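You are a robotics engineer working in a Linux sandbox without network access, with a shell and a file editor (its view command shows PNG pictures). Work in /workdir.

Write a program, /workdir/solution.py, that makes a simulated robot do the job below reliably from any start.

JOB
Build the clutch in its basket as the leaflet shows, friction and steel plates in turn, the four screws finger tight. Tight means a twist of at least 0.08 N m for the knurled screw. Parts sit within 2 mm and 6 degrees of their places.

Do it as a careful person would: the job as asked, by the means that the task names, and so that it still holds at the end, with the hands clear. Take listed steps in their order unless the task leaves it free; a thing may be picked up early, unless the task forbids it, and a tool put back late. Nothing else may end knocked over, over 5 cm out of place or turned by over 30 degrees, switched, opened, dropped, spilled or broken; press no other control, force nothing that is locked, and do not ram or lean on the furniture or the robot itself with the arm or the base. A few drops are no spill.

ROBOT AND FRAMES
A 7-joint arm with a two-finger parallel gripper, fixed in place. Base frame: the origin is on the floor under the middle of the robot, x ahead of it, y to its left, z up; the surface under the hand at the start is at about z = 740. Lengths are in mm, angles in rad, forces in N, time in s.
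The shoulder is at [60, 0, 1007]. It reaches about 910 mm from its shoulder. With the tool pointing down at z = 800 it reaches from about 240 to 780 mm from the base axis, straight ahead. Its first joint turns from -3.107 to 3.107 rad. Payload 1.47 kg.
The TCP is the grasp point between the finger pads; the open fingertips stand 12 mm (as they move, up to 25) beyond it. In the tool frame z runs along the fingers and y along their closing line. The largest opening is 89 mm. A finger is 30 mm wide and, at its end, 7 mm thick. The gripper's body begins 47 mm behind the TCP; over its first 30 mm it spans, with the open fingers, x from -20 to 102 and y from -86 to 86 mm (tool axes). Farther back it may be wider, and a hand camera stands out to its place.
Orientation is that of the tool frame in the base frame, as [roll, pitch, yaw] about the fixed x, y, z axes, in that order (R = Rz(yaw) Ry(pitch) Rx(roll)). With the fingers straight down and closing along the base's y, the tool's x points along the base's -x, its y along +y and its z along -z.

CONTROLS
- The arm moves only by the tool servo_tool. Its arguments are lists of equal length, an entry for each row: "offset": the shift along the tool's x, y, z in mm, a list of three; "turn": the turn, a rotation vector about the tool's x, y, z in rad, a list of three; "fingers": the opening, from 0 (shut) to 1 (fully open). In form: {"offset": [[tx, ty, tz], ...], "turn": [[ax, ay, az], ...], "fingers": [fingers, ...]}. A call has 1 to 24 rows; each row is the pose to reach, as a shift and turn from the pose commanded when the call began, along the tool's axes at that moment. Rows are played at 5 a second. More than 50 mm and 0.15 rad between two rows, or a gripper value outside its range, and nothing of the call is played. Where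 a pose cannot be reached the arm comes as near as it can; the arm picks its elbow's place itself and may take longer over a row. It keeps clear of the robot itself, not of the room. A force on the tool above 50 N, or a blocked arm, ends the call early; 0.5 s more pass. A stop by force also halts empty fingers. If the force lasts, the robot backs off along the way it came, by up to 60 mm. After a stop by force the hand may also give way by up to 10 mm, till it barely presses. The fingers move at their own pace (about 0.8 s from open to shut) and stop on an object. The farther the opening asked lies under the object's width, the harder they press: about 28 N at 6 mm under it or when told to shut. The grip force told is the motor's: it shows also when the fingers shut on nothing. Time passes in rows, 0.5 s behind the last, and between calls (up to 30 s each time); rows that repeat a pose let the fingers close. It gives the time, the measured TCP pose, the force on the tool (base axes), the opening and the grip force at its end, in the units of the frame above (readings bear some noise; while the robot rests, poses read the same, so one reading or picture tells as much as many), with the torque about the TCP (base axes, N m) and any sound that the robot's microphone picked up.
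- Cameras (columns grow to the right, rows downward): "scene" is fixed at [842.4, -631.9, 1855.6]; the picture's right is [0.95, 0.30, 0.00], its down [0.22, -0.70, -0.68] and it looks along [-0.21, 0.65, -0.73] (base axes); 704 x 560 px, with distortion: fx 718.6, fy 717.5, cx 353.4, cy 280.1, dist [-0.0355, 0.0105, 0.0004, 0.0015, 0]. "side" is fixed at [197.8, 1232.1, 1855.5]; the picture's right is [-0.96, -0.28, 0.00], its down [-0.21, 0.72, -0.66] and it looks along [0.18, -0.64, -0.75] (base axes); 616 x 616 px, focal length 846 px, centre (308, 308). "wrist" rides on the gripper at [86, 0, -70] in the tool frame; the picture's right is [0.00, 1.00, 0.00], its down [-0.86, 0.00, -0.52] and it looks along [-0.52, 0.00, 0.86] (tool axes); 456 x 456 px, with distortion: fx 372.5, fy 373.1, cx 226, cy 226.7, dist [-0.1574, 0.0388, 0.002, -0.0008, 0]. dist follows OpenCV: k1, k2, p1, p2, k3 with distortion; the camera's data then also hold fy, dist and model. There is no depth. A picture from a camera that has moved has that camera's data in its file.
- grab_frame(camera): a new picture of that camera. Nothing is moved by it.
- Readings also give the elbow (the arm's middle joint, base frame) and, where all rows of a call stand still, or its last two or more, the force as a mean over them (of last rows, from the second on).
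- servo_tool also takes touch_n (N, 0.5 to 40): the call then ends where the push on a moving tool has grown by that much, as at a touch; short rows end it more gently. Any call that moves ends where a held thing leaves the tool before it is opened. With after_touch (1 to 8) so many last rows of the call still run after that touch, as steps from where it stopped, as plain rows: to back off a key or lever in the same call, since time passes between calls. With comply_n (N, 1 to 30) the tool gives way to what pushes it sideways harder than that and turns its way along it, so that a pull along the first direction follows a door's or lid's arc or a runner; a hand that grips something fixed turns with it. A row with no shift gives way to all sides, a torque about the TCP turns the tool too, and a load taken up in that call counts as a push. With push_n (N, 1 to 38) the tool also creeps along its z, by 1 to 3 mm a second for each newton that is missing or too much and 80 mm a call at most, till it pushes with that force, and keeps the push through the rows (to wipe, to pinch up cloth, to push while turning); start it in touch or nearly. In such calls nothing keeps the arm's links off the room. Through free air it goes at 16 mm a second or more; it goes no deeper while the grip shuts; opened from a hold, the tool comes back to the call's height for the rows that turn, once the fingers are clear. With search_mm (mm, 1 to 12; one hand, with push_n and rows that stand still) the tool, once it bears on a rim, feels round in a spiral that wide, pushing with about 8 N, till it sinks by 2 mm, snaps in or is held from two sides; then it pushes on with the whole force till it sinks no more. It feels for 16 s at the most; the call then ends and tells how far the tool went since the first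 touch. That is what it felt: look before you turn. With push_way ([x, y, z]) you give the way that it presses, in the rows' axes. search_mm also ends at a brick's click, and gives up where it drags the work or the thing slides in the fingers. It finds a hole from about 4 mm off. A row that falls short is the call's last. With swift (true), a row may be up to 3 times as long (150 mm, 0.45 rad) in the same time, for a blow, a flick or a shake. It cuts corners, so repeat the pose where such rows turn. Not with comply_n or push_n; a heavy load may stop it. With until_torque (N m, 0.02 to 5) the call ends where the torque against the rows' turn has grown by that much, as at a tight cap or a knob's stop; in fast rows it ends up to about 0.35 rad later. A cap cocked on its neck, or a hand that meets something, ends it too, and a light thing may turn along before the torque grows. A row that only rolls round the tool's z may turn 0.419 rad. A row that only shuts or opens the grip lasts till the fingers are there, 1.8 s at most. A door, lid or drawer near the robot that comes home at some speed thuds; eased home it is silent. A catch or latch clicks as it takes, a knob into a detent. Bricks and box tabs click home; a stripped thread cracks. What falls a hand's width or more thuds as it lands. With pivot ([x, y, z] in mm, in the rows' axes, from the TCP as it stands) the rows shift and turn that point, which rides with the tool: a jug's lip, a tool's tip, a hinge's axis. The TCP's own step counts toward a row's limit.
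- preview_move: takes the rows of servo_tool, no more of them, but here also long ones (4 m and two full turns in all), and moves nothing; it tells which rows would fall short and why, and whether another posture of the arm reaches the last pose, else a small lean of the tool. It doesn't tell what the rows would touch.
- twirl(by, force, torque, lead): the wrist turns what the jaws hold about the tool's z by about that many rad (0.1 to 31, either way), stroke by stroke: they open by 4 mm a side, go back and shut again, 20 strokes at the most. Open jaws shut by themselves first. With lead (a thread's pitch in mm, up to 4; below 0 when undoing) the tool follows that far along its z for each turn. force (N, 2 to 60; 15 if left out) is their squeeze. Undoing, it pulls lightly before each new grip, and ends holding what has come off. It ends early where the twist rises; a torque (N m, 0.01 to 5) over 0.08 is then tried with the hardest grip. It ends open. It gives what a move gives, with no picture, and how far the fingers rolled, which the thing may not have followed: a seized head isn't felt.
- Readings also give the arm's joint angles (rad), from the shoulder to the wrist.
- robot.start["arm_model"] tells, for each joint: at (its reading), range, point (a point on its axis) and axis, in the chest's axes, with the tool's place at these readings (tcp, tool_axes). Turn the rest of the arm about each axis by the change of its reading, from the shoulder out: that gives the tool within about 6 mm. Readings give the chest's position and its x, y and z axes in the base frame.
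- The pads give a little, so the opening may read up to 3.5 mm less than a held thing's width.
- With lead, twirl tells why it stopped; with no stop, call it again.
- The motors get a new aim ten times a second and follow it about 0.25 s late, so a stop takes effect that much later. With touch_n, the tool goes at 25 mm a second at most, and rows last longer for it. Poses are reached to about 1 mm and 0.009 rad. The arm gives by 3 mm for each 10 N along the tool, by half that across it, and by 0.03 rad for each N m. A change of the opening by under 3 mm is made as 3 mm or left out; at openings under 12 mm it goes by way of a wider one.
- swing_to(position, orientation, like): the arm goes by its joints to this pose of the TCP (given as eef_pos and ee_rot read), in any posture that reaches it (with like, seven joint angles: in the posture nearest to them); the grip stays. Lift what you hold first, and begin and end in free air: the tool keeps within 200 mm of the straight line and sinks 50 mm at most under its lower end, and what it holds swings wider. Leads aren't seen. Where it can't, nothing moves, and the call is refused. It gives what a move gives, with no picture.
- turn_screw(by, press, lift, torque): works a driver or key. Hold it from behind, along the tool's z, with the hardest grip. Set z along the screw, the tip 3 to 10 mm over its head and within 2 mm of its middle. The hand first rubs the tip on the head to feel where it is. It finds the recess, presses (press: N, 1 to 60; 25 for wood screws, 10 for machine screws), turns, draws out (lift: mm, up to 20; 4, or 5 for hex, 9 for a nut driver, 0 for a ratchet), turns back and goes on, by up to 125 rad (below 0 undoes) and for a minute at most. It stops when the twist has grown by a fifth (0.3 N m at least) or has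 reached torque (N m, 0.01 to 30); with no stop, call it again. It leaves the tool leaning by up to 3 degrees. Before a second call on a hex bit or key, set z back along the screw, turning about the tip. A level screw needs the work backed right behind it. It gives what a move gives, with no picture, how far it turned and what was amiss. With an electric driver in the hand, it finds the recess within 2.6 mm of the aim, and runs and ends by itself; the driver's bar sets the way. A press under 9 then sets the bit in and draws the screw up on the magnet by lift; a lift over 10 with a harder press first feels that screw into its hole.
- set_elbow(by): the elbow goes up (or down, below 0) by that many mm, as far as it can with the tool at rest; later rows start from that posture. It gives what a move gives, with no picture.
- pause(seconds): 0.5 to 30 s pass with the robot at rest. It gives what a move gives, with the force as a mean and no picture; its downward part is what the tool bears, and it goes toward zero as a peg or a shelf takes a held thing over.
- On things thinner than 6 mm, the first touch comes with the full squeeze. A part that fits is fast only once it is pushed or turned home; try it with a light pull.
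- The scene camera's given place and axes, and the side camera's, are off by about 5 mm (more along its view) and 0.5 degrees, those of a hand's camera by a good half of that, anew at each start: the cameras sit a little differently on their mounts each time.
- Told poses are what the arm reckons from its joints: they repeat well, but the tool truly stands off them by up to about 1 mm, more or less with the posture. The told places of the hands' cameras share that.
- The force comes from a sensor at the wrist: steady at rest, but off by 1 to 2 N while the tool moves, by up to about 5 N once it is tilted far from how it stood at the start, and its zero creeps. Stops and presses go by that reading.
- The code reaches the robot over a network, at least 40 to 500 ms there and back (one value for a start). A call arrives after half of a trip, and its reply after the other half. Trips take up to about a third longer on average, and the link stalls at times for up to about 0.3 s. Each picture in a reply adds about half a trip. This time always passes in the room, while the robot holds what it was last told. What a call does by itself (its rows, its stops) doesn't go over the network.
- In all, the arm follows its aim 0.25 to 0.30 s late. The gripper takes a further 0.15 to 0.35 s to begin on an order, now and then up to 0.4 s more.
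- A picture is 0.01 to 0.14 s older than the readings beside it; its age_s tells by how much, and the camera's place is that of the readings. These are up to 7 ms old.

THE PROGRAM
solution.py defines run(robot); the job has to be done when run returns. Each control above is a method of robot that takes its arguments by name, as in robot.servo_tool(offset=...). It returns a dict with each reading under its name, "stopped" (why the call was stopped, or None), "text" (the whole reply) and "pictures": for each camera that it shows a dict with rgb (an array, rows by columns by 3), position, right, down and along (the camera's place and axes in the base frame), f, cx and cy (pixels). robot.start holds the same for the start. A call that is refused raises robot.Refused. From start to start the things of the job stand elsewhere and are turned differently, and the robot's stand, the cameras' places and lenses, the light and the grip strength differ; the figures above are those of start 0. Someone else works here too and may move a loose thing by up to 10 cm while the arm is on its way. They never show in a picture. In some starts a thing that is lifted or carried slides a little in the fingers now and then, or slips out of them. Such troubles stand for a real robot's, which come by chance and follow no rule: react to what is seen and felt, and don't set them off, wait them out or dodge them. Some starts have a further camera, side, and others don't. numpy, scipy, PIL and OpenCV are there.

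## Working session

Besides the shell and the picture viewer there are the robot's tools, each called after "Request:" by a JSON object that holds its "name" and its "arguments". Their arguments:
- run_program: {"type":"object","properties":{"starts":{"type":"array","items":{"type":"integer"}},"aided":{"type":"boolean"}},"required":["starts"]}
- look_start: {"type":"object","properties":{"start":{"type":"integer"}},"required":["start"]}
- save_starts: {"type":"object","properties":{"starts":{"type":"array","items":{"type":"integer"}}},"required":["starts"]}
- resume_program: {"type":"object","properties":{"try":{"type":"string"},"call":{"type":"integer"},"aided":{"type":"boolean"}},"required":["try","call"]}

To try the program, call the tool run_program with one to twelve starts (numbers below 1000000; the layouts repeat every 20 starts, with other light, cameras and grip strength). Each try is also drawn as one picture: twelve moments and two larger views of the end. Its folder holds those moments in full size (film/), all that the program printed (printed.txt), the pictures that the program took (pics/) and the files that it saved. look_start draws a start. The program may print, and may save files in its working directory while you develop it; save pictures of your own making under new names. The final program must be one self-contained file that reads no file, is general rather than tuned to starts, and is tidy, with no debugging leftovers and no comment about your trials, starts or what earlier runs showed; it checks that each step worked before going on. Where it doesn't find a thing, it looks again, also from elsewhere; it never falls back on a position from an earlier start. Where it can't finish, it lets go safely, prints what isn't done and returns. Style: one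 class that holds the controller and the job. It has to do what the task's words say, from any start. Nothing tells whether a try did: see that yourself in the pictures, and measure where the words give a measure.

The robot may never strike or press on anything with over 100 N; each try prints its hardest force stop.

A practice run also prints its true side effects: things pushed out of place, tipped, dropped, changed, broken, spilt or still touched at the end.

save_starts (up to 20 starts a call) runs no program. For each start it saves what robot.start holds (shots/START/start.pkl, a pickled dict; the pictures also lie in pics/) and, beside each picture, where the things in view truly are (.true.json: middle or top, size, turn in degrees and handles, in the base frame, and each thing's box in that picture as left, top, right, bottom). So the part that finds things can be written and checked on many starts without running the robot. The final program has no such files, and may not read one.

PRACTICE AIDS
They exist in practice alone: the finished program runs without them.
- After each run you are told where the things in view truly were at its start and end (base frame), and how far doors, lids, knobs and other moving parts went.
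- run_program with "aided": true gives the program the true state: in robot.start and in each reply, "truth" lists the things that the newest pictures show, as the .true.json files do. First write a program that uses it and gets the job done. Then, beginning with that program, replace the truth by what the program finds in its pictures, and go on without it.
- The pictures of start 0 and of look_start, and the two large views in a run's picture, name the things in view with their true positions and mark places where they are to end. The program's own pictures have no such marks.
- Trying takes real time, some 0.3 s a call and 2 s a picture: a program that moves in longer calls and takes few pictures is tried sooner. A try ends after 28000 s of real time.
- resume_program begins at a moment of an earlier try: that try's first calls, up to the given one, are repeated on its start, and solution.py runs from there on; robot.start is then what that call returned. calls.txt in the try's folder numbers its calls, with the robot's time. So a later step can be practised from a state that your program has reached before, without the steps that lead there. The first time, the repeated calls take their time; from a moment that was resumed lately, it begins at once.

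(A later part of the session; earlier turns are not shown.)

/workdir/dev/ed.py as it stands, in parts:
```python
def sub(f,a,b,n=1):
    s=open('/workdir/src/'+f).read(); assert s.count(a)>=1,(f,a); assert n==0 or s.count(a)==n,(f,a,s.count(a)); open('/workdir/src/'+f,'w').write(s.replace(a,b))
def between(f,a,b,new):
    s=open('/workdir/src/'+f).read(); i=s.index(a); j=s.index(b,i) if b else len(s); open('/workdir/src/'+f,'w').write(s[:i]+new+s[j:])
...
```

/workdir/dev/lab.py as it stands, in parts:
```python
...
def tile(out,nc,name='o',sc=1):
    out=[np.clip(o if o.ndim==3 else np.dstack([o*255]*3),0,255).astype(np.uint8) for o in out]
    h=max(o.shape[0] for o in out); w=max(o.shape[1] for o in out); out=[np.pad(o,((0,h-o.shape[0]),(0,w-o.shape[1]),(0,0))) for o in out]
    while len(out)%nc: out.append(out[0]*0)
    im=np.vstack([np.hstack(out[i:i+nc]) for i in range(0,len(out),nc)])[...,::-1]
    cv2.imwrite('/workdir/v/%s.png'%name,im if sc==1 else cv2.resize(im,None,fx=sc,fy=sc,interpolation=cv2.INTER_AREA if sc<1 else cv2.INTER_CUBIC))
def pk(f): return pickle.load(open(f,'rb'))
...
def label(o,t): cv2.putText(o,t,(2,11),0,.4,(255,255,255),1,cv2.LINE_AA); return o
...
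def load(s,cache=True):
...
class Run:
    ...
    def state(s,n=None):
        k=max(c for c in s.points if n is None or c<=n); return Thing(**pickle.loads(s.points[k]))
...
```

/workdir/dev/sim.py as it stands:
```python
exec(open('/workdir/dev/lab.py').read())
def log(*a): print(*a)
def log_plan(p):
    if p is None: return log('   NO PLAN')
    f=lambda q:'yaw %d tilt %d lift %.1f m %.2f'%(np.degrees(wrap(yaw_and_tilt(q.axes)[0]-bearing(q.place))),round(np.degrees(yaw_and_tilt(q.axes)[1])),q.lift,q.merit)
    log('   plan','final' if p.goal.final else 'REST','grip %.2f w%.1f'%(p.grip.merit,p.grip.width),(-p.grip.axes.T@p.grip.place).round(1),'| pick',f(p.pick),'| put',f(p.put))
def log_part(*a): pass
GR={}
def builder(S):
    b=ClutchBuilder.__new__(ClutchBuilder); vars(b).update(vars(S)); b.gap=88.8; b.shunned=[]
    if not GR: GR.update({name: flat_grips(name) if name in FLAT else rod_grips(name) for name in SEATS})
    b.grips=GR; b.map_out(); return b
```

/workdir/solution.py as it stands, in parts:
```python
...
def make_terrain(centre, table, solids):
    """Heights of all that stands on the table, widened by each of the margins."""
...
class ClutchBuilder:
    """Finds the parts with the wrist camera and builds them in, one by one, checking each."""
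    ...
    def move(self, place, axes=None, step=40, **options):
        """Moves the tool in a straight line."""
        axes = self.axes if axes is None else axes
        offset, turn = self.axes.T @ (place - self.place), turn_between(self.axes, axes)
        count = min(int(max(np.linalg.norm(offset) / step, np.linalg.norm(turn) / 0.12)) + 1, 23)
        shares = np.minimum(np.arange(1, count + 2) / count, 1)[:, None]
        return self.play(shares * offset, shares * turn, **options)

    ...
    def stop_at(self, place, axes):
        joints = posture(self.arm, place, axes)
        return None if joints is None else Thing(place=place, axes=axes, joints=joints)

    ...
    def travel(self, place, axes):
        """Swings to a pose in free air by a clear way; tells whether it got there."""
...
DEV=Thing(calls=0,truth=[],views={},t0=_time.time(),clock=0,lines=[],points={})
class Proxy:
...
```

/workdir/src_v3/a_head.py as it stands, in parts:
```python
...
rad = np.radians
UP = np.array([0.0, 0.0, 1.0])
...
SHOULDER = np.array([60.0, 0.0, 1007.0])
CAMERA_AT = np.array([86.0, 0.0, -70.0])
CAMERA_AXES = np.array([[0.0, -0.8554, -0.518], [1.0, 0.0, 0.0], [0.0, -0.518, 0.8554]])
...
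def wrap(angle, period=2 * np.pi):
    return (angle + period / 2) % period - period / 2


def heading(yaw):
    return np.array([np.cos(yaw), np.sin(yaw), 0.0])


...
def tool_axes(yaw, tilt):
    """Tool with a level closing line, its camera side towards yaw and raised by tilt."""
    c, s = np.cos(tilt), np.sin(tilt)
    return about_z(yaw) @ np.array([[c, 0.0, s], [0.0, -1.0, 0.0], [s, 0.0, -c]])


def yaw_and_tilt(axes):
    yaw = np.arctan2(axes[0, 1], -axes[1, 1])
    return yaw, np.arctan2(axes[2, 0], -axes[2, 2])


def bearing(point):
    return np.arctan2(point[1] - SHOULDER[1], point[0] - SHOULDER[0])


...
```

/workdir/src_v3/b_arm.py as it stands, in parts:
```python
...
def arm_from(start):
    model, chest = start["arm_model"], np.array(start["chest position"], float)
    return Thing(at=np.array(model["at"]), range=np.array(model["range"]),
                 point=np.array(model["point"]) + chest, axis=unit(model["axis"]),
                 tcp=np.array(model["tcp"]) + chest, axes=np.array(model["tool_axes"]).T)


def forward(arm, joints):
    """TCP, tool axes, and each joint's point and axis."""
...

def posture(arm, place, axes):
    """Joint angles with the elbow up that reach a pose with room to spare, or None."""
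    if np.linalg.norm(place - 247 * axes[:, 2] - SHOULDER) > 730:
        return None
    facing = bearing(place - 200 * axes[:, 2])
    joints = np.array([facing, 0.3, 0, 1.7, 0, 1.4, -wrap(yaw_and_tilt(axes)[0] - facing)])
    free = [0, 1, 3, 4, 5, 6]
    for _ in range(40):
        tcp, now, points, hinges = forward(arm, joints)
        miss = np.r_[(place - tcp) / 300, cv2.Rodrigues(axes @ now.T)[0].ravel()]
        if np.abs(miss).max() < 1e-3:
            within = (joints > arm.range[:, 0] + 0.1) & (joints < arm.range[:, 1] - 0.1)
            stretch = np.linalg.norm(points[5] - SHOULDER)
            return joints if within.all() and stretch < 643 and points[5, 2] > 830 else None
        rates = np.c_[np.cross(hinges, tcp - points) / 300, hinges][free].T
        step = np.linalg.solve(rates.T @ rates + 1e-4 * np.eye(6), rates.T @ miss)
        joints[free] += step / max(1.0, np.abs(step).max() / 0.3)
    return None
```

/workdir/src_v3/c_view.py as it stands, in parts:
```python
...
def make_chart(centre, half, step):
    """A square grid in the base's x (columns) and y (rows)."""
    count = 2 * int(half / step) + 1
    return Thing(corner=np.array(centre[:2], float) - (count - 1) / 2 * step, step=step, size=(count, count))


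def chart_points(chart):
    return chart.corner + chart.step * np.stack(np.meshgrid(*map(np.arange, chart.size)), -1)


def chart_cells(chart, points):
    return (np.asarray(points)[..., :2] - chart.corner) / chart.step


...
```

View /workdir/runs/033_start33/film.png

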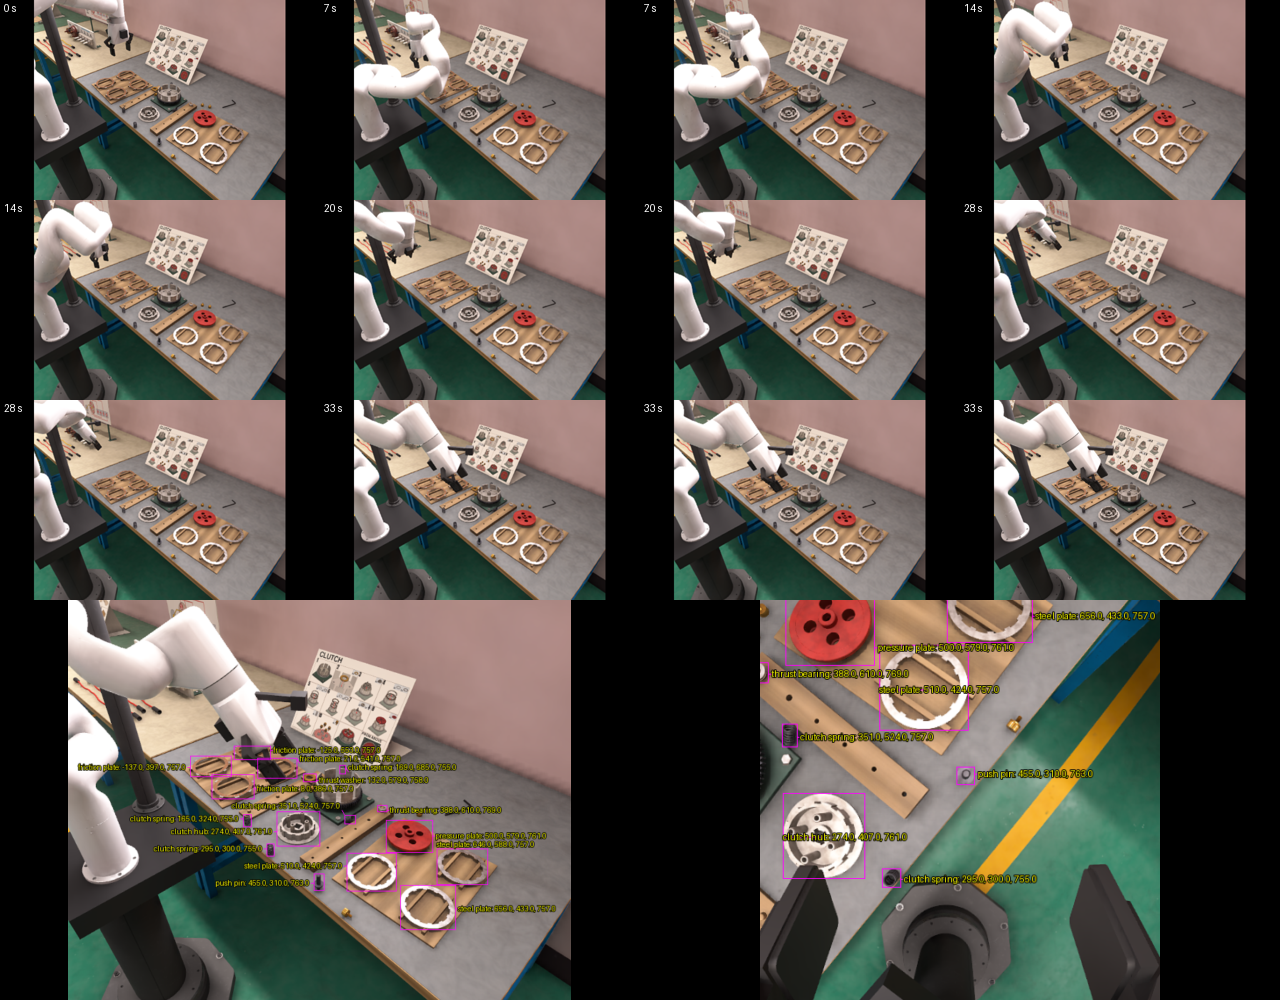

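```bash
cd /workdir; ls shots/13/pics shots/0/pics; python3 - <<'E'
from PIL import Image
import glob
a=Image.open('start0/pics/000_scene.png'); b=Image.open('start0/pics/000_side.png')
o=Image.new('RGB',(a.width+b.width,616)); o.paste(a,(0,0)); o.paste(b,(a.width,0)); o.save('v/o.png')
E
```

```text
shots/0/pics:
000_scene.json
000_scene.png
000_scene.true.json
000_side.json
000_side.png
000_side.true.json
000_wrist.json
000_wrist.png
000_wrist.true.json

shots/13/pics:
000_scene.json
000_scene.png
000_scene.true.json
000_side.json
000_side.png
000_side.true.json
000_wrist.json
000_wrist.png
000_wrist.true.json
```

View /workdir/v/o.png

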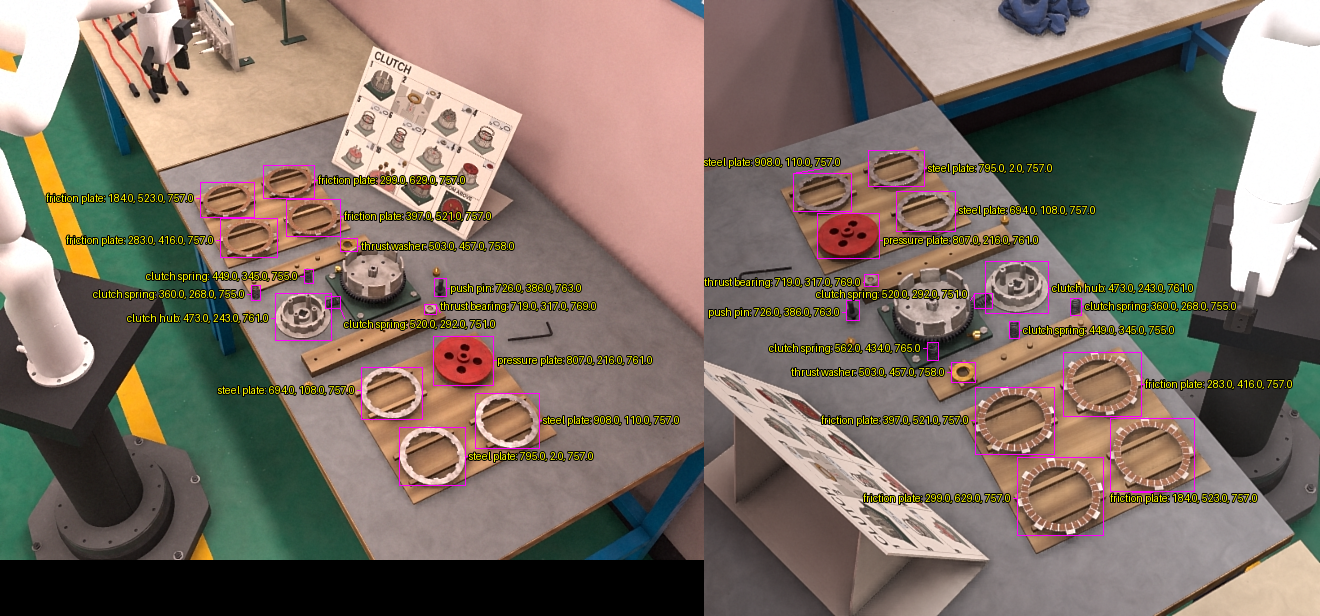

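```bash
cd /workdir; cat > /tmp/a.py <<'E'
exec(open('/workdir/dev/lab.py').read())
out=[]
for s in range(20):
    S=pk('/workdir/shots/%d/start.pkl'%s); P=S['pictures']['scene']; im=np.array(P['rgb'])
    out.append(label(cv2.resize(im,None,fx=.4,fy=.4,interpolation=cv2.INTER_AREA).copy(),'%d'%s))
    print(s,S['eef_pos'],np.round(P['position']),list(S['pictures']),S['chest position'])
print(S.keys()); print(S['text'][:1500])
tile(out,5)
E
python3 /tmp/a.py
```

```text
0 [119.2, 490.5, 1095.7] [ 842. -632. 1856.] ['scene', 'wrist', 'side'] [-0.1, -0.1, 1007.0]
1 [75.3, 389.2, 1111.1] [ 725. -811. 1756.] ['scene', 'wrist', 'side'] [0.1, 0.0, 1006.9]
2 [475.1, 243.6, 1077.9] [ 441. -498. 1651.] ['scene', 'wrist', 'side'] [-0.1, -0.1, 1006.8]
3 [390.9, -24.6, 1072.9] [ 687. -306. 1730.] ['scene', 'wrist', 'side'] [0.1, -0.0, 1007.0]
4 [366.3, 388.3, 1089.4] [ 879. -400. 1491.] ['scene', 'wrist', 'side'] [0.0, -0.1, 1007.0]
5 [396.0, 239.4, 1116.6] [ 895. -520. 1517.] ['scene', 'wrist', 'side'] [0.0, -0.1, 1007.0]
6 [112.2, 342.7, 1114.9] [ 457. -464. 1452.] ['scene', 'wrist', 'side'] [-0.1, 0.1, 1007.1]
7 [390.7, 25.0, 1067.0] [ 778. -495. 1574.] ['scene', 'wrist', 'side'] [-0.2, -0.2, 1006.9]
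8 [378.3, 99.4, 1071.6] [ 935. -246. 1670.] ['scene', 'wrist', 'side'] [-0.1, -0.1, 1007.0]
9 [410.4, 328.8, 1086.9] [ 419. -460. 1609.] ['scene', 'wrist', 'side'] [0.1, -0.0, 1007.2]
10 [22.4, 368.2, 1109.1] [ 484. -655. 1443.] ['scene', 'wrist', 'side'] [-0.0, -0.0, 1007.1]
11 [358.9, 312.8, 1103.0] [ 745. -393. 1538.] ['scene', 'wrist', 'side'] [0.1, -0.1, 1007.0]
12 [364.7, 142.8, 1103.2] [-225.  390. 1688.] ['scene', 'wrist', 'side'] [-0.1, 0.0, 1007.0]
13 [-162.9, 481.7, 1098.0] [ 978.  115. 1514.] ['scene', 'wrist', 'side'] [-0.1, 0.2, 1007.0]
14 [363.4, 391.4, 1110.7] [ 847. -602. 1511.] ['scene', 'wrist', 'side'] [-0.0, 0.0, 1006.9]
15 [370.1, 128.1, 1097.7] [-142.  364. 1717.] ['scene', 'wrist', 'side'] [0.1, -0.0, 1007.1]
16 [472.2, 38.8, 1068.4] [-150.  555. 1665.] ['scene', 'wrist', 'side'] [-0.1, 0.1, 1007.0]
17 [224.6, 338.2, 1018.4] [ 904. -444. 1464.] ['scene', 'wrist', 'side'] [-0.0, -0.2, 1006.9]
18 [243.6, 343.6, 1054.2] [-376.  512. 1459.] ['scene', 'wrist', 'side'] [0.0, -0.1, 1007.0]
19 [101.1, 426.6, 1044.3] [ 863. -536. 1445.] ['scene', 'wrist', 'side'] [-0.0, -0.1, 1006.9]
dict_keys(['stopped', 'text', 'clock', 'eef_pos', 'ee_rot', 'wrist_force', 'ft_torque', 'finger_gap', 'grasp_force', 'joint angles', 'elbow', 'chest position', 'chest axes', 'pictures', 'arm_model'])
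clock: 0.0
eef_pos: [101.1, 426.6, 1044.3]
ee_rot: [-3.141, 0.0, 3.142]
wrist_force: [0.0, 0.0, 0.0]
ft_torque: [0.0, 0.0, 0.0]
finger_gap: 88.8
grasp_force: 0.1
joint angles: [1.466, -0.173, 0.009, 2.004, 0.002, 1.311, -1.669]
elbow: [59.9, 1.8, 1304.9]
chest position: [-0.0, -0.1, 1006.9]
chest axes: [[1.0, 0.0, 0.0], [0.0, 1.0, 0.0], [0.0, 0.0, 1.0]]
```

View /workdir/v/o.png

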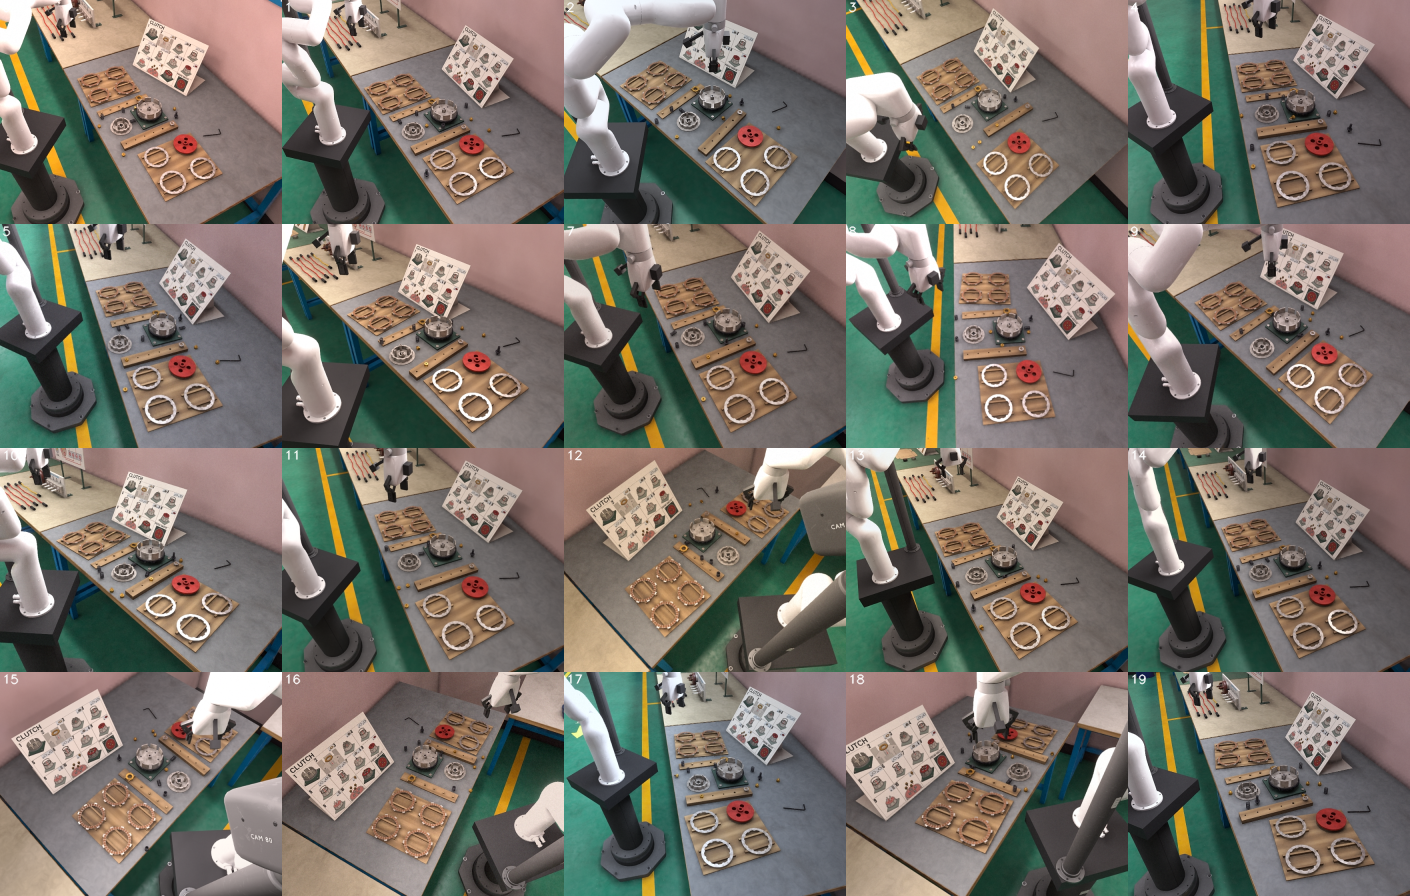

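```bash
cd /workdir; cat > /tmp/a.py <<'E'
exec(open('/workdir/dev/lab.py').read())
out=[]
for s in (13,17,12,16,18,8,4,0):
    S=pk('/workdir/shots/%d/start.pkl'%s); P=S['pictures']['scene']; im=np.array(P['rgb'])
    ax=np.column_stack([P['right'],P['down'],P['along']]); ch=make_chart([-20,40],240,1.5); X=np.dstack([chart_points(ch),np.full(ch.size,740.)]).reshape(-1,3)
    K=np.array([[P['f'],0,P['cx']],[0,P.get('fy',P['f']),P['cy']],[0,0,1]]); u=cv2.projectPoints((X-P['position'])@ax,np.zeros(3),np.zeros(3),K,np.array(P.get('dist',[0.]*5)))[0].reshape(*ch.size,2).astype(np.float32)
    o=(np.sqrt(cv2.remap(im,u,None,cv2.INTER_LINEAR)/255)*255).astype(np.uint8)
    for x in range(-200,201,100):
        for y in range(-200,301,100): cv2.circle(o,tuple(chart_cells(ch,[x,y]).round().astype(int).tolist()),2,(255,0,0) if x or y else (0,0,255),-1)
    out.append(label(o[::-1].copy(),str(s)))
tile(out,4)
S=pk('/workdir/shots/13/start.pkl'); a=arm_from(S); print(forward(a,np.array([0,0,0,1.7,0,1.4,0])))
E
python3 /tmp/a.py
```

```text
(array([ 548.28,    0.22, 1089.32]), array([[ 1.  ,  0.  ,  0.04],
       [ 0.  , -1.  , -0.  ],
       [ 0.04,  0.  , -1.  ]]), array([[  59.9 ,    0.2 , 1007.  ],
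       [  59.9 ,    0.2 , 1007.  ],
       [  59.87,    0.2 , 1300.04],
       [ 112.38,    0.18, 1300.01],
       [ 462.02,    0.23, 1332.75],
       [ 462.02,    0.23, 1332.75],
       [ 542.03,    0.19, 1238.99]]), array([[ 0.  ,  0.  ,  1.  ],
       [-0.  ,  1.  ,  0.  ],
       [-0.  ,  0.  ,  1.  ],
       [-0.  ,  1.  ,  0.  ],
       [ 0.99, -0.  , -0.13],
       [ 0.  ,  1.  , -0.  ],
       [ 0.04, -0.  , -1.  ]]))
```

View /workdir/v/o.png

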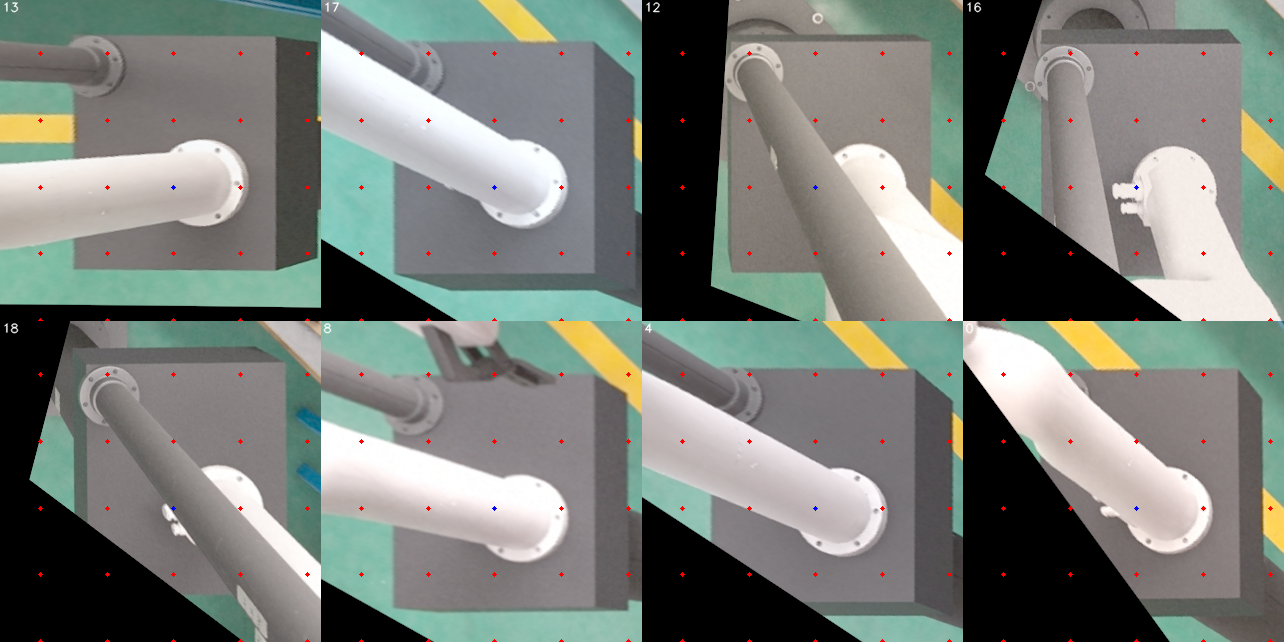

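```bash
cd /workdir; cat > /tmp/e.py <<'E'
exec(open('dev/ed.py').read())
between('b_arm.py','def posture(',None,'''def solve_arm(arm, place, axes, aside):
    """Joint angles for a pose, with the elbow up and that far to the right; None if there is no room to spare."""
    facing, swivel = bearing(place - 200 * axes[:, 2]), 1.2 if aside else 0.0
    right = heading(facing - np.pi / 2)
    joints = np.array([facing - swivel, 0.3, swivel, 1.7, 0, 1.4, -wrap(yaw_and_tilt(axes)[0] - facing)])
    for _ in range(40):
        tcp, now, points, hinges = forward(arm, joints)
        elbow_miss, elbow_rates = -joints[2], np.eye(7)[2]
        if aside:
            elbow_miss = (aside - (points[3] - SHOULDER) @ right) / 300
            elbow_rates = np.r_[np.cross(hinges[:3], points[3] - points[:3]) @ right / 300, np.zeros(4)]
        miss = np.r_[(place - tcp) / 300, cv2.Rodrigues(axes @ now.T)[0].ravel(), elbow_miss]
        if np.abs(miss).max() < 1e-3:
            within = (joints > arm.range[:, 0] + 0.1) & (joints < arm.range[:, 1] - 0.1)
            stretch = np.linalg.norm(points[5] - SHOULDER)
            return joints if within.all() and stretch < 643 and points[5, 2] > 830 else None
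        rates = np.c_[np.cross(hinges, tcp - points) / 300, hinges, elbow_rates].T
        step = np.linalg.solve(rates.T @ rates + 1e-4 * np.eye(7), rates.T @ miss)
        joints += step / max(1.0, np.abs(step).max() / 0.3)
    return None


def mast_room(arm, joints):
    """How near the forearm and the hand come to the mast on the robot's platform."""
    tcp, axes, points, _ = forward(arm, joints)
    chain = np.array([points[3], points[5], points[6], tcp, tcp + axes @ [60, 0, -80]])
    return np.linalg.norm(np.linspace(chain[:-1], chain[1:], 12)[..., :2] - MAST, axis=-1).min()


def posture(arm, place, axes):
    """Joint angles that reach a pose clear of the mast, or None."""
    for aside in (0, 100, 180) if np.linalg.norm(place - 247 * axes[:, 2] - SHOULDER) < 730 else ():
        joints = solve_arm(arm, place, axes, aside)
        if joints is None or mast_room(arm, joints) > 112:
            return joints
    return None
''')
sub('a_head.py','CAMERA_AT =','MAST = np.array([-108.0, 172.0])\nCAMERA_AT =')
E
python3 /tmp/e.py; cat > /tmp/a.py <<'E'
exec(open('/workdir/dev/lab.py').read())
a=arm_from(pk('/workdir/shots/13/start.pkl'))
for p,yaw,tilt in [([8,385,900],0,0),([-136,397,900],-90,0),([-136,397,800],0,0),([-136,397,800],150,0),([-106,408,966],60,31),([-136,289,966],60,31),([-174,475,996],-25,31),([-174,305,996],-37,31),([-125,553,800],0,0),([-220,355,830],0,0),([-250,450,800],0,0),([-143,460,833],-90,50)]:
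    p=np.array(p,float); ax=tool_axes(bearing(p)+rad(yaw),rad(tilt)); print(p,yaw,tilt,[(j,round(mast_room(a,j))) for j in [solve_arm(a,p,ax,s) for s in (0,100,180)] if j is not None])
import json
for s in range(20):
    T=json.load(open('/workdir/shots/%d/pics/000_scene.true.json'%s)); T=T if isinstance(T,list) else T.get('things',T)
    F=np.mean([t['centre'] for t in T if t['name']=='friction plate'],0); P=[t['centre'] for t in T if t['name']=='pressure plate'][0]; S=np.mean([t['centre'] for t in T if t['name']=='steel plate']+[P],0)
    print(s,round(np.degrees(np.arctan2(*(F-S)[1::-1]))-90),((F+S)/2)[:2].round(),end='; ')
E
python3 /tmp/a.py
python3 dev/mk.py; cat >> solution.py <<'E'
def run(robot):
    r=Proxy(robot); b=ClutchBuilder(r); b.terrain=make_terrain([260,570,740],790,[]); b.table=740
    def go(p,yaw,tilt,down=0):
        p=np.array(p,float); a=tool_axes(bearing(p)+rad(yaw),rad(tilt)); s=b.stop_at(p,a)
        if s is None: return print('no posture',p)
        ok=b.travel(p,a); print(ok,p,yaw,tilt,s.joints,b.joints,round(mast_room(b.arm,b.joints)),b.place-p)
        if ok and down: b.move(p-down*UP,a); print('   down',b.place-p,b.joints,round(mast_room(b.arm,b.joints)),b.reply['stopped']); b.move(p,a)
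    go([8,385,900],0,0)
    for yaw in (-90,0,54,150): go([-136,397,860],yaw,0,60)
    go([260,570,900],0,0);go([-136,397,860],0,0,60);go([-125,553,860],0,0,60)
    go([-106,408,966],60,31); go([-136,289,966],60,31);go([-174,475,996],-25,31); go([-174,305,996],-37,31); go([-220,355,850],0,0,40);go([-250,450,850],0,0,40);go([-143,460,850],-90,50);go([260,570,900],0,0)
    print('\n'.join(DEV.lines))
E
```

```text
[  8. 385. 900.] 0 0 [(array([ 1.7 , -0.18, -0.  ,  2.44,  0.  ,  0.88, -0.  ]), 144), (array([-0.31,  0.39,  2.06,  2.42, -0.42,  0.95,  0.33]), 193), (array([-0.05,  0.69,  1.88,  2.39, -0.74,  1.12,  0.58]), 223)]
[-136.  397.  900.] -90 0 [(array([ 2.03, -0.01,  0.  ,  2.25,  0.  ,  0.9 ,  1.57]), 75), (array([ 0.49,  0.36,  1.61,  2.23, -0.44,  0.97,  1.91]), 130), (array([ 0.55,  0.7 ,  1.66,  2.2 , -0.78,  1.16,  2.15]), 167)]
[-136.  397.  800.] 0 0 [(array([ 2.03,  0.19,  0.  ,  2.34,  0.  ,  0.61, -0.  ]), 75), (array([ 0.96,  0.41,  1.06,  2.31, -0.56,  0.7 ,  0.41]), 138), (array([ 0.75,  0.72,  1.32,  2.27, -0.94,  0.92,  0.66]), 176)]
[-136.  397.  800.] 150 0 [(array([ 2.03,  0.19,  0.  ,  2.34,  0.  ,  0.61, -2.62]), 75), (array([ 0.96,  0.41,  1.06,  2.31, -0.56,  0.7 , -2.21]), 138), (array([ 0.75,  0.72,  1.32,  2.27, -0.94,  0.92, -1.96]), 168)]
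[-106.  408.  966.] 60 31 [(array([ 1.74, -0.2 ,  0.  ,  2.36,  0.66,  0.92, -1.65]), 136), (array([-0.33,  0.41,  2.15,  2.39,  0.23,  0.78, -1.33]), 180), (array([-0.05,  0.69,  1.92,  2.39, -0.23,  0.78, -0.98]), 213)]
[-136.  289.  966.] 60 31 [(array([ 1.88, -0.53,  0.  ,  2.62,  0.63,  1.01, -1.67]), 109), (array([-0.66,  0.63,  2.6 ,  2.66,  0.26,  0.86, -1.37]), 119), (array([-0.32,  0.83,  2.28,  2.66, -0.15,  0.85, -1.05]), 119)]
[-174.  475.  996.] -25 31 [(array([ 2.09, -0.1 ,  0.  ,  2.25, -0.48,  0.56,  0.85]), 61), (array([ 0.32,  0.37,  1.88,  2.2 , -0.96,  0.79,  1.16]), 109), (array([ 0.53,  0.7 ,  1.84,  2.17, -1.25,  1.07,  1.3 ]), 138)]
[-174.  305.  996.] -37 31 [(array([ 2.39, -0.58, -0.  ,  2.63, -0.56,  0.78,  1.15]), 10), (array([-0.14,  0.66,  2.64,  2.59, -0.91,  1.01,  1.42]), 4), (array([ 0.24,  0.85,  2.39,  2.56, -1.12,  1.27,  1.56]), 11)]
[-125.  553.  800.] 0 0 [(array([ 1.89,  0.58,  0.  ,  1.75,  0.  ,  0.82, -0.  ]), 106), (array([ 1.28,  0.73,  0.74,  1.72, -0.6 ,  0.93,  0.37]), 197), (array([ 0.99,  1.1 ,  1.25,  1.67, -1.11,  1.24,  0.61]), 257)]
[-220.  355.  830.] 0 0 [(array([ 2.24,  0.15,  0.  ,  2.29,  0.  ,  0.7 , -0.  ]), 27), (array([ 1.08,  0.39,  1.18,  2.27, -0.52,  0.79,  0.38]), 87), (array([ 0.92,  0.72,  1.41,  2.23, -0.89,  1.  ,  0.63]), 128)]
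[-250.  450.  800.] 0 0 [(array([ 2.17,  0.47,  0.  ,  1.92,  0.  ,  0.75, -0.  ]), 41), (array([ 1.49,  0.63,  0.77,  1.89, -0.57,  0.86,  0.38]), 123), (array([ 1.2 ,  0.96,  1.2 ,  1.85, -1.01,  1.12,  0.62]), 179)]
[-143.  460.  833.] -90 50 [(array([ 2.31,  0.51, -0.  ,  1.89, -0.87,  1.25,  2.41]), 8), (array([ 1.63,  0.7 ,  0.84,  1.86, -1.22,  1.6 ,  2.57]), 92), (array([ 1.37,  1.09,  1.31,  1.84, -1.56,  2.  ,  2.63]), 144)]
0 51 [546. 316.]; 1 48 [482. 191.]; 2 44 [409. 249.]; 3 45 [538. 278.]; 4 48 [486. 339.]; 5 45 [549. 204.]; 6 44 [372. 373.]; 7 45 [559. 195.]; 8 51 [540. 326.]; 9 45 [411. 271.]; 10 44 [405. 261.]; 11 47 [470. 367.]; 12 45 [442. 293.]; 13 -267 [260. 487.]; 14 49 [552. 205.]; 15 46 [471. 224.]; 16 46 [482. 269.]; 17 44 [484. 263.]; 18 48 [454. 232.]; 19 51 [508. 295.]; 1956 lines
```

Request:
{"name": "run_program", "arguments": {"starts": [33]}}

```text
start 33: the program ran to its end; ended at 69 s after 38 calls; force stops 0; side effects: none; picture: runs/034_start33/film.png
truly, at the start (base frame, mm): thrust washer middle [132.0, 579.0, 758.0], turned 0.0 degrees; clutch hub middle [274.0, 407.0, 761.0], turned -24.0 degrees; friction plate middle [-137.0, 397.0, 757.0], turned 18.0 degrees; steel plate middle [510.0, 424.0, 757.0], turned 4.0 degrees; friction plate middle [8.0, 386.0, 757.0], turned 22.0 degrees; steel plate middle [656.0, 433.0, 757.0], turned 11.0 degrees; friction plate middle [-125.0, 553.0, 757.0], turned 26.0 degrees; steel plate middle [646.0, 588.0, 757.0], turned 18.0 degrees; friction plate middle [21.0, 541.0, 757.0], turned 30.0 degrees; push pin middle [455.0, 310.0, 763.0], turned -32.0 degrees; thrust bearing middle [388.0, 610.0, 769.0], turned 0.0 degrees; pressure plate middle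 [500.0, 579.0, 761.0], turned 9.0 degrees; clutch spring middle [351.0, 524.0, 757.0], turned -165.0 degrees; clutch spring middle [169.0, 685.0, 755.0], turned -31.0 degrees; clutch spring middle [165.0, 324.0, 755.0], turned -15.0 degrees; clutch spring middle [295.0, 300.0, 755.0], turned 120.0 degrees
truly, at the end (base frame, mm): thrust washer middle [132.0, 579.0, 758.0], turned 0.0 degrees; clutch hub middle [274.0, 407.0, 761.0], turned -24.0 degrees; friction plate middle [-137.0, 397.0, 757.0], turned 18.0 degrees; steel plate middle [510.0, 424.0, 757.0], turned 4.0 degrees; friction plate middle [8.0, 386.0, 757.0], turned 22.0 degrees; steel plate middle [656.0, 433.0, 757.0], turned 11.0 degrees; friction plate middle [-125.0, 553.0, 757.0], turned 26.0 degrees; steel plate middle [646.0, 588.0, 757.0], turned 18.0 degrees; friction plate middle [21.0, 541.0, 757.0], turned 30.0 degrees; push pin middle [455.0, 310.0, 763.0], turned -32.0 degrees; thrust bearing middle [388.0, 610.0, 769.0], turned 0.0 degrees; pressure plate middle [500.0, 579.0, 761.0], turned 9.0 degrees; clutch spring middle [351.0, 524.0, 757.0], turned -165.0 degrees; clutch spring middle [169.0, 685.0, 755.0], turned -31.0 degrees; clutch spring middle [165.0, 324.0, 755.0], turned -15.0 degrees; clutch spring middle [295.0, 300.0, 755.0], turned 120.0 degrees
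89] 127 [0.4 0.  0.3]
   down [ -0.6  -0.6 -60.8] [ 0.93  0.43  1.1   2.31 -0.61  0.72  2.01] 142 None
True [-136.  397.  860.] 0 0 [ 0.66  0.37  1.41  2.28 -0.48  0.86  0.36] [ 0.67  0.36  1.4   2.28 -0.48  0.86  0.35] 131 [-0.2 -0.3 -0.1]
   down [  0.1  -0.1 -60.3] [ 0.9   0.46  1.13  2.31 -0.64  0.73  0.46] 147 None
True [-136.  397.  860.] 54 0 [ 0.66  0.37  1.41  2.28 -0.48  0.86 -0.58] [ 0.67  0.36  1.41  2.28 -0.48  0.86 -0.59] 132 [-0.3 -0.1  0.2]
   down [  0.6  -0.1 -60.9] [ 0.9   0.46  1.13  2.31 -0.65  0.73 -0.47] 147 None
True [-136.  397.  860.] 150 0 [ 0.66  0.37  1.41  2.28 -0.48  0.86 -2.26] [ 0.65  0.39  1.42  2.28 -0.51  0.87 -2.24] 136 [-0.1  0.3  0. ]
   down [ -0.3  -0.8 -59.7] [ 0.88  0.48  1.15  2.3  -0.68  0.75 -2.13] 149 None
True [260. 570. 900.] 0 0 [ 1.23  0.51  0.    1.54  0.    1.09 -0.  ] [ 1.21  0.51  0.03  1.54 -0.01  1.09  0.  ] 233 [ 0.1  0.1 -0.3]
True [-136.  397.  860.] 0 0 [ 0.66  0.37  1.41  2.28 -0.48  0.86  0.36] [ 0.67  0.35  1.4   2.28 -0.46  0.85  0.34] 130 [ 0.1 -0.4 -0.2]
   down [ -0.3   0.1 -60. ] [ 0.91  0.45  1.11  2.31 -0.63  0.73  0.46] 146 None
True [-125.  553.  860.] 0 0 [ 1.21  0.66  0.85  1.68 -0.56  1.06  0.35] [ 1.21  0.67  0.85  1.68 -0.56  1.06  0.35] 194 [ 0.1  0.  -0.7]
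   down [ -0.2   0.2 -59.3] [ 1.25  0.75  0.78  1.71 -0.63  0.95  0.39] 201 None
True [-106.  408.  966.] 60 31 [ 1.74 -0.2   0.    2.36  0.66  0.92 -1.65] [ 1.67 -0.2   0.07  2.35  0.68  0.93 -1.67] 134 [0.1 0.6 0.4]
True [-136.  289.  966.] 60 31 [-0.66  0.63  2.59  2.66  0.25  0.86 -1.37] [-0.59  0.66  2.53  2.66  0.18  0.85 -1.31] 119 [ 0.4 -0.1  0. ]
True [-174.  475.  996.] -25 31 [ 0.53  0.7   1.84  2.17 -1.25  1.08  1.3 ] [ 0.51  0.66  1.83  2.17 -1.22  1.03  1.28] 135 [-0.1 -0.2  0.1]
no posture [-174.  305.  996.]
True [-220.  355.  850.] 0 0 [ 0.88  0.71  1.47  2.21 -0.85  1.04  0.61] [ 0.89  0.68  1.46  2.21 -0.81  1.02  0.59] 122 [-0.4 -0.4  0.2]
   down [  0.2   0.1 -40.6] [ 0.98  0.7   1.32  2.24 -0.9   0.93  0.62] 128 None
True [-250.  450.  850.] 0 0 [ 1.4   0.57  0.89  1.86 -0.53  0.97  0.35] [ 1.4   0.57  0.9   1.86 -0.53  0.97  0.35] 122 [-0.2  0.4  0.4]
   down [  0.2  -0.4 -40.7] [ 1.44  0.63  0.83  1.89 -0.61  0.89  0.4 ] 127 None
True [-143.  460.  850.] -90 50 [ 1.35  1.08  1.34  1.84 -1.55  2.02  2.61] [ 1.37  1.02  1.3   1.83 -1.5   1.97  2.61] 139 [ 0.   0.3 -0.1]
True [260. 570. 900.] 0 0 [ 1.23  0.51  0.    1.54  0.    1.09 -0.  ] [ 1.2   0.51  0.05  1.54 -0.03  1.09  0.02] 235 [ 0.1  0.2 -0.8]
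```

```bash
cd /workdir; awk '$1>=1296 && $1<=1345' runs/032_start29/log.txt | cut -c1-170; echo; awk '$1>=1326 && $1<=1380' runs/032_start30/log.txt | cut -c1-170; grep -c "NO ROUTE" runs/032*/log.txt
```

```text
1296    put 1.4 [ 0.12 -0.15  1.4 ] [-1.7, -5.3, 1.9] 
1306    reg [-0.14  0.06 -0.15] 0.01 0.53
1306    reg [-0.23 -0.18 -0.23] 0.0 0.55
1306    inspect [ 0.02 -1.27 -0.02] 0.89 1.0
1306 == fasten 20 clock 2223 real 3474
1310    reg [0.14 0.07 0.07] -0.04 0.56
1316    at screw -0.3
1331    ran down 4 [454.7 323.9 862.8]
1336    reg [-0.22 -0.24 -0.13] 0.01 0.54
1343    at screw 0.3

1331    hold [-0.07  0.07 -0.08] [ 0. -0.  0.] 0.43 4.9
1333    put 0.9 [0.29 0.28 0.95] [0.1, 0.7, 1.6] 
1336 == screw 18 clock 2510 real 3253
1345 fit screw [375.3 221.9 748.2] [-1.   -0.08 -0.05] 0.59 
1345    plan final grip -0.09 w16.2 [-14.5   0.   20.5] | pick yaw 148 tilt -3 lift 0.0 m 0.89 | put yaw 40 tilt 90 lift 0.0 m 0.83
1349    last look [ 0.71 -0.23  0.  ] 0.69
1356    picked -0.5 16.0 16.2 [0.0, -0.2, 0.0] 17.0 
1364    hold [0.06 0.24 0.07] [-0.  0. -0.] 0.32 16.0
1364    reg [ 0.23 -0.19 -0.22] -0.05 0.39
1370    put 1.1 [ 0.32 -0.24  1.15] [-0.5, -0.9, 2.1] 
1379 REFUSED [512.9 376.5 926.5] [ 417.05  253.59 1064.47]
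1379    reg [ 0.16 -0.26 -0.33] 0.0 0.59
1379    NOT SEATED [-0.03  3.14  3.7 ] 0.81 1.0
1379 == screw 18 clock 2588 real 3341
runs/032_start29/log.txt:0
runs/032_start30/log.txt:0
runs/032_start31/log.txt:0
runs/032_start32/log.txt:0
runs/032_start33/log.txt:0
runs/032_start34/log.txt:0
```

```bash
cd /workdir; awk '$1>=1345' runs/032_start29/log.txt | cut -c1-170; cat > /tmp/a.py <<'E'
exec(open('/workdir/dev/sim.py').read())
R=Run('032_start29'); b=builder(R.state(1306)); 
p=np.array([394.68,275.59,1061.98]); print(b.basket.place, b.built[-1].place)
for yaw in range(-150,151,30):
  for tilt in (-0.25, 0, 0.3, 0.6, 0.9, 1.15):
    pt=np.r_[b.built[-1].place[:2],b.table+85]; ax=tool_axes(bearing(pt)+rad(yaw),tilt)
    for d in (105,140,185):
        q=pt-d*ax[:,2]
        if np.linalg.norm(q-p)<60: print(yaw,tilt,d,q,posture(b.arm,q,ax))
E
python3 /tmp/a.py
```

```text
  lumps [('s', 565, 450, 755, 0.99), ('s', 673, 280, 755, 0.98), ('s', 265, 278, 763, 0.94), ('s', 422, 396, 755, 0.94), ('s', 545, 259, 755, 0.92), ('s', 153, 248, 755, 
1368 ! servo_tool stopped in row 5: the torque grew by the amount asked; the commanded pose is now the measured one
1371    twirl 8 True fingers rolled: 0.297 strokes: 2 s [-0.83  1.04  0.84]
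1378 REFUSED [538.6 361.  919.8] [ 394.68  275.59 1061.98]
1378    reg [-0.24 -0.03 -0.48] -0.04 0.55
1378    NOT SEATED [4.17 0.75 3.98] 0.91 1.0
1382    reg [-0.22 -0.21 -0.29] 0.05 0.53
1389    at screw 0.9
1390 ! servo_tool stopped in row 4: the torque grew by the amount asked; the commanded pose is now the measured one
1393    twirl 0 True fingers rolled: 0.14 strokes: 2 st [-0.84  0.14 -0.11]
1400 REFUSED [539.9 358.7 920.3] [ 394.68  275.59 1061.98]
1400    reg [-0.43 -0.29 -0.17] 0.02 0.53
1400    NOT SEATED [4.18 1.09 3.73] 0.91 1.0
1404    reg [ 0.02 -0.18 -0.39] 0.09 0.52
1412    at screw -0.5
1413 ! servo_tool stopped in row 4: the torque grew by the amount asked; the commanded pose is now the measured one
1416    twirl 0 True fingers rolled: 0.175 strokes: 2 s [-0.47  0.48  0.89]
1423 REFUSED [538.  362.4 920. ] [ 394.68  275.59 1061.98]
1423    reg [-0.33 -0.08 -0.65] 0.03 0.54
1423    NOT SEATED [4.14 0.5  3.94] 0.91 1.0
1427    reg [-0.19 -0.18 -0.51] 0.13 0.53
1431    at screw 0.1
1432 ! servo_tool stopped in row 4: the torque grew by the amount asked; the commanded pose is now the measured one
1435    twirl 0 True fingers rolled: 0.192 strokes: 2 s [-0.28  0.42  0.61]
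1445    reg [-0.16  0.12 -0.37] 0.21 0.55
1445    reg [-0.23 -0.14 -0.43] -0.01 0.54
1445    inspect [ 0.29  0.18 -0.35] 0.92 1.0
[480.91 325.08 740.05] [453.77 324.25 835.05]
```

```bash
cd /workdir; grep -H -E "LOST|left the tool" runs/*/log.txt | cut -c1-200 | head -30; for d in runs/0{1,2,3}*; do [ -f $d/log.txt ] && echo -n "$(basename $d):$(grep -c ' inspect' $d/log.txt) "; done
```

```text
runs/026_start20/log.txt: 543    LOST at [902.7 108.  769.8]
runs/028_start27/log.txt:1241 ! swing_to the held thing left the tool; the commanded pose is now the measured one
runs/028_start27/log.txt:1243    LOST at [866.52 163.9  826.07]
runs/028_start27/log.txt:1378 ! servo_tool stopped in row 3: the held thing left the tool; the commanded pose is now the measured one
runs/028_start27/log.txt:1378    ran down 6 10.9 [-0.16, 0.07, 0.01] [0.0, 0.4, 1.1] stopped in row 3: the held thing left the tool; the commanded pose is now the measured one
runs/028_start28/log.txt:1250 ! servo_tool stopped in row 2: the held thing left the tool; the commanded pose is now the measured one
runs/028_start28/log.txt:1254    LOST at [559.21  -3.43 775.32]
runs/028_start43/log.txt: 992 ! servo_tool stopped in row 2: the held thing left the tool; the commanded pose is now the measured one
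runs/028_start43/log.txt: 996    LOST at [572.22 128.97 776.25]
runs/028_start43/log.txt:1394 ! servo_tool stopped in row 2: the held thing left the tool; the commanded pose is now the measured one
runs/028_start43/log.txt:1394    searched 0.5 [-3.18  3.77  0.47] stopped in row 2: the held thing left the tool; the commanded pose is now the measured one
runs/028_start44/log.txt: 941 ! servo_tool stopped in row 3: the held thing left the tool; the commanded pose is now the measured one
runs/028_start44/log.txt: 946    LOST at [554.25 312.08 768.46]
runs/028_start44/log.txt:1104 ! servo_tool stopped in row 8: the held thing left the tool; the commanded pose is now the measured one
runs/028_start44/log.txt:1104    ran down 6 10.8 [-0.16, -0.02, 0.04] [0.5, 1.1, 1.8] stopped in row 8: the held thing left the tool; the commanded pose is now the measured one
runs/028_start44/log.txt:1557 ! servo_tool stopped in row 4: the held thing left the tool; the commanded pose is now the measured one
runs/028_start44/log.txt:1563    LOST at [549.98 313.77 761.17]
021_start20:2 021_start21:4 022_start20:0 023_start20:0 024_start20:7 024_start21:15 024_start22:12 024_start23:17 024_start24:0 024_start25:13 025_start20:0 026_start20:0 027_start20:1 028_start26:24 028_start27:24 028_start28:22 028_start40:20 028_start43:23 028_start44:24 031_start23:0 031_start43:0 032_start29:24 032_start30:24 032_start31:24 032_start32:22 032_start33:20 032_start34:20 033_start33:0 
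```

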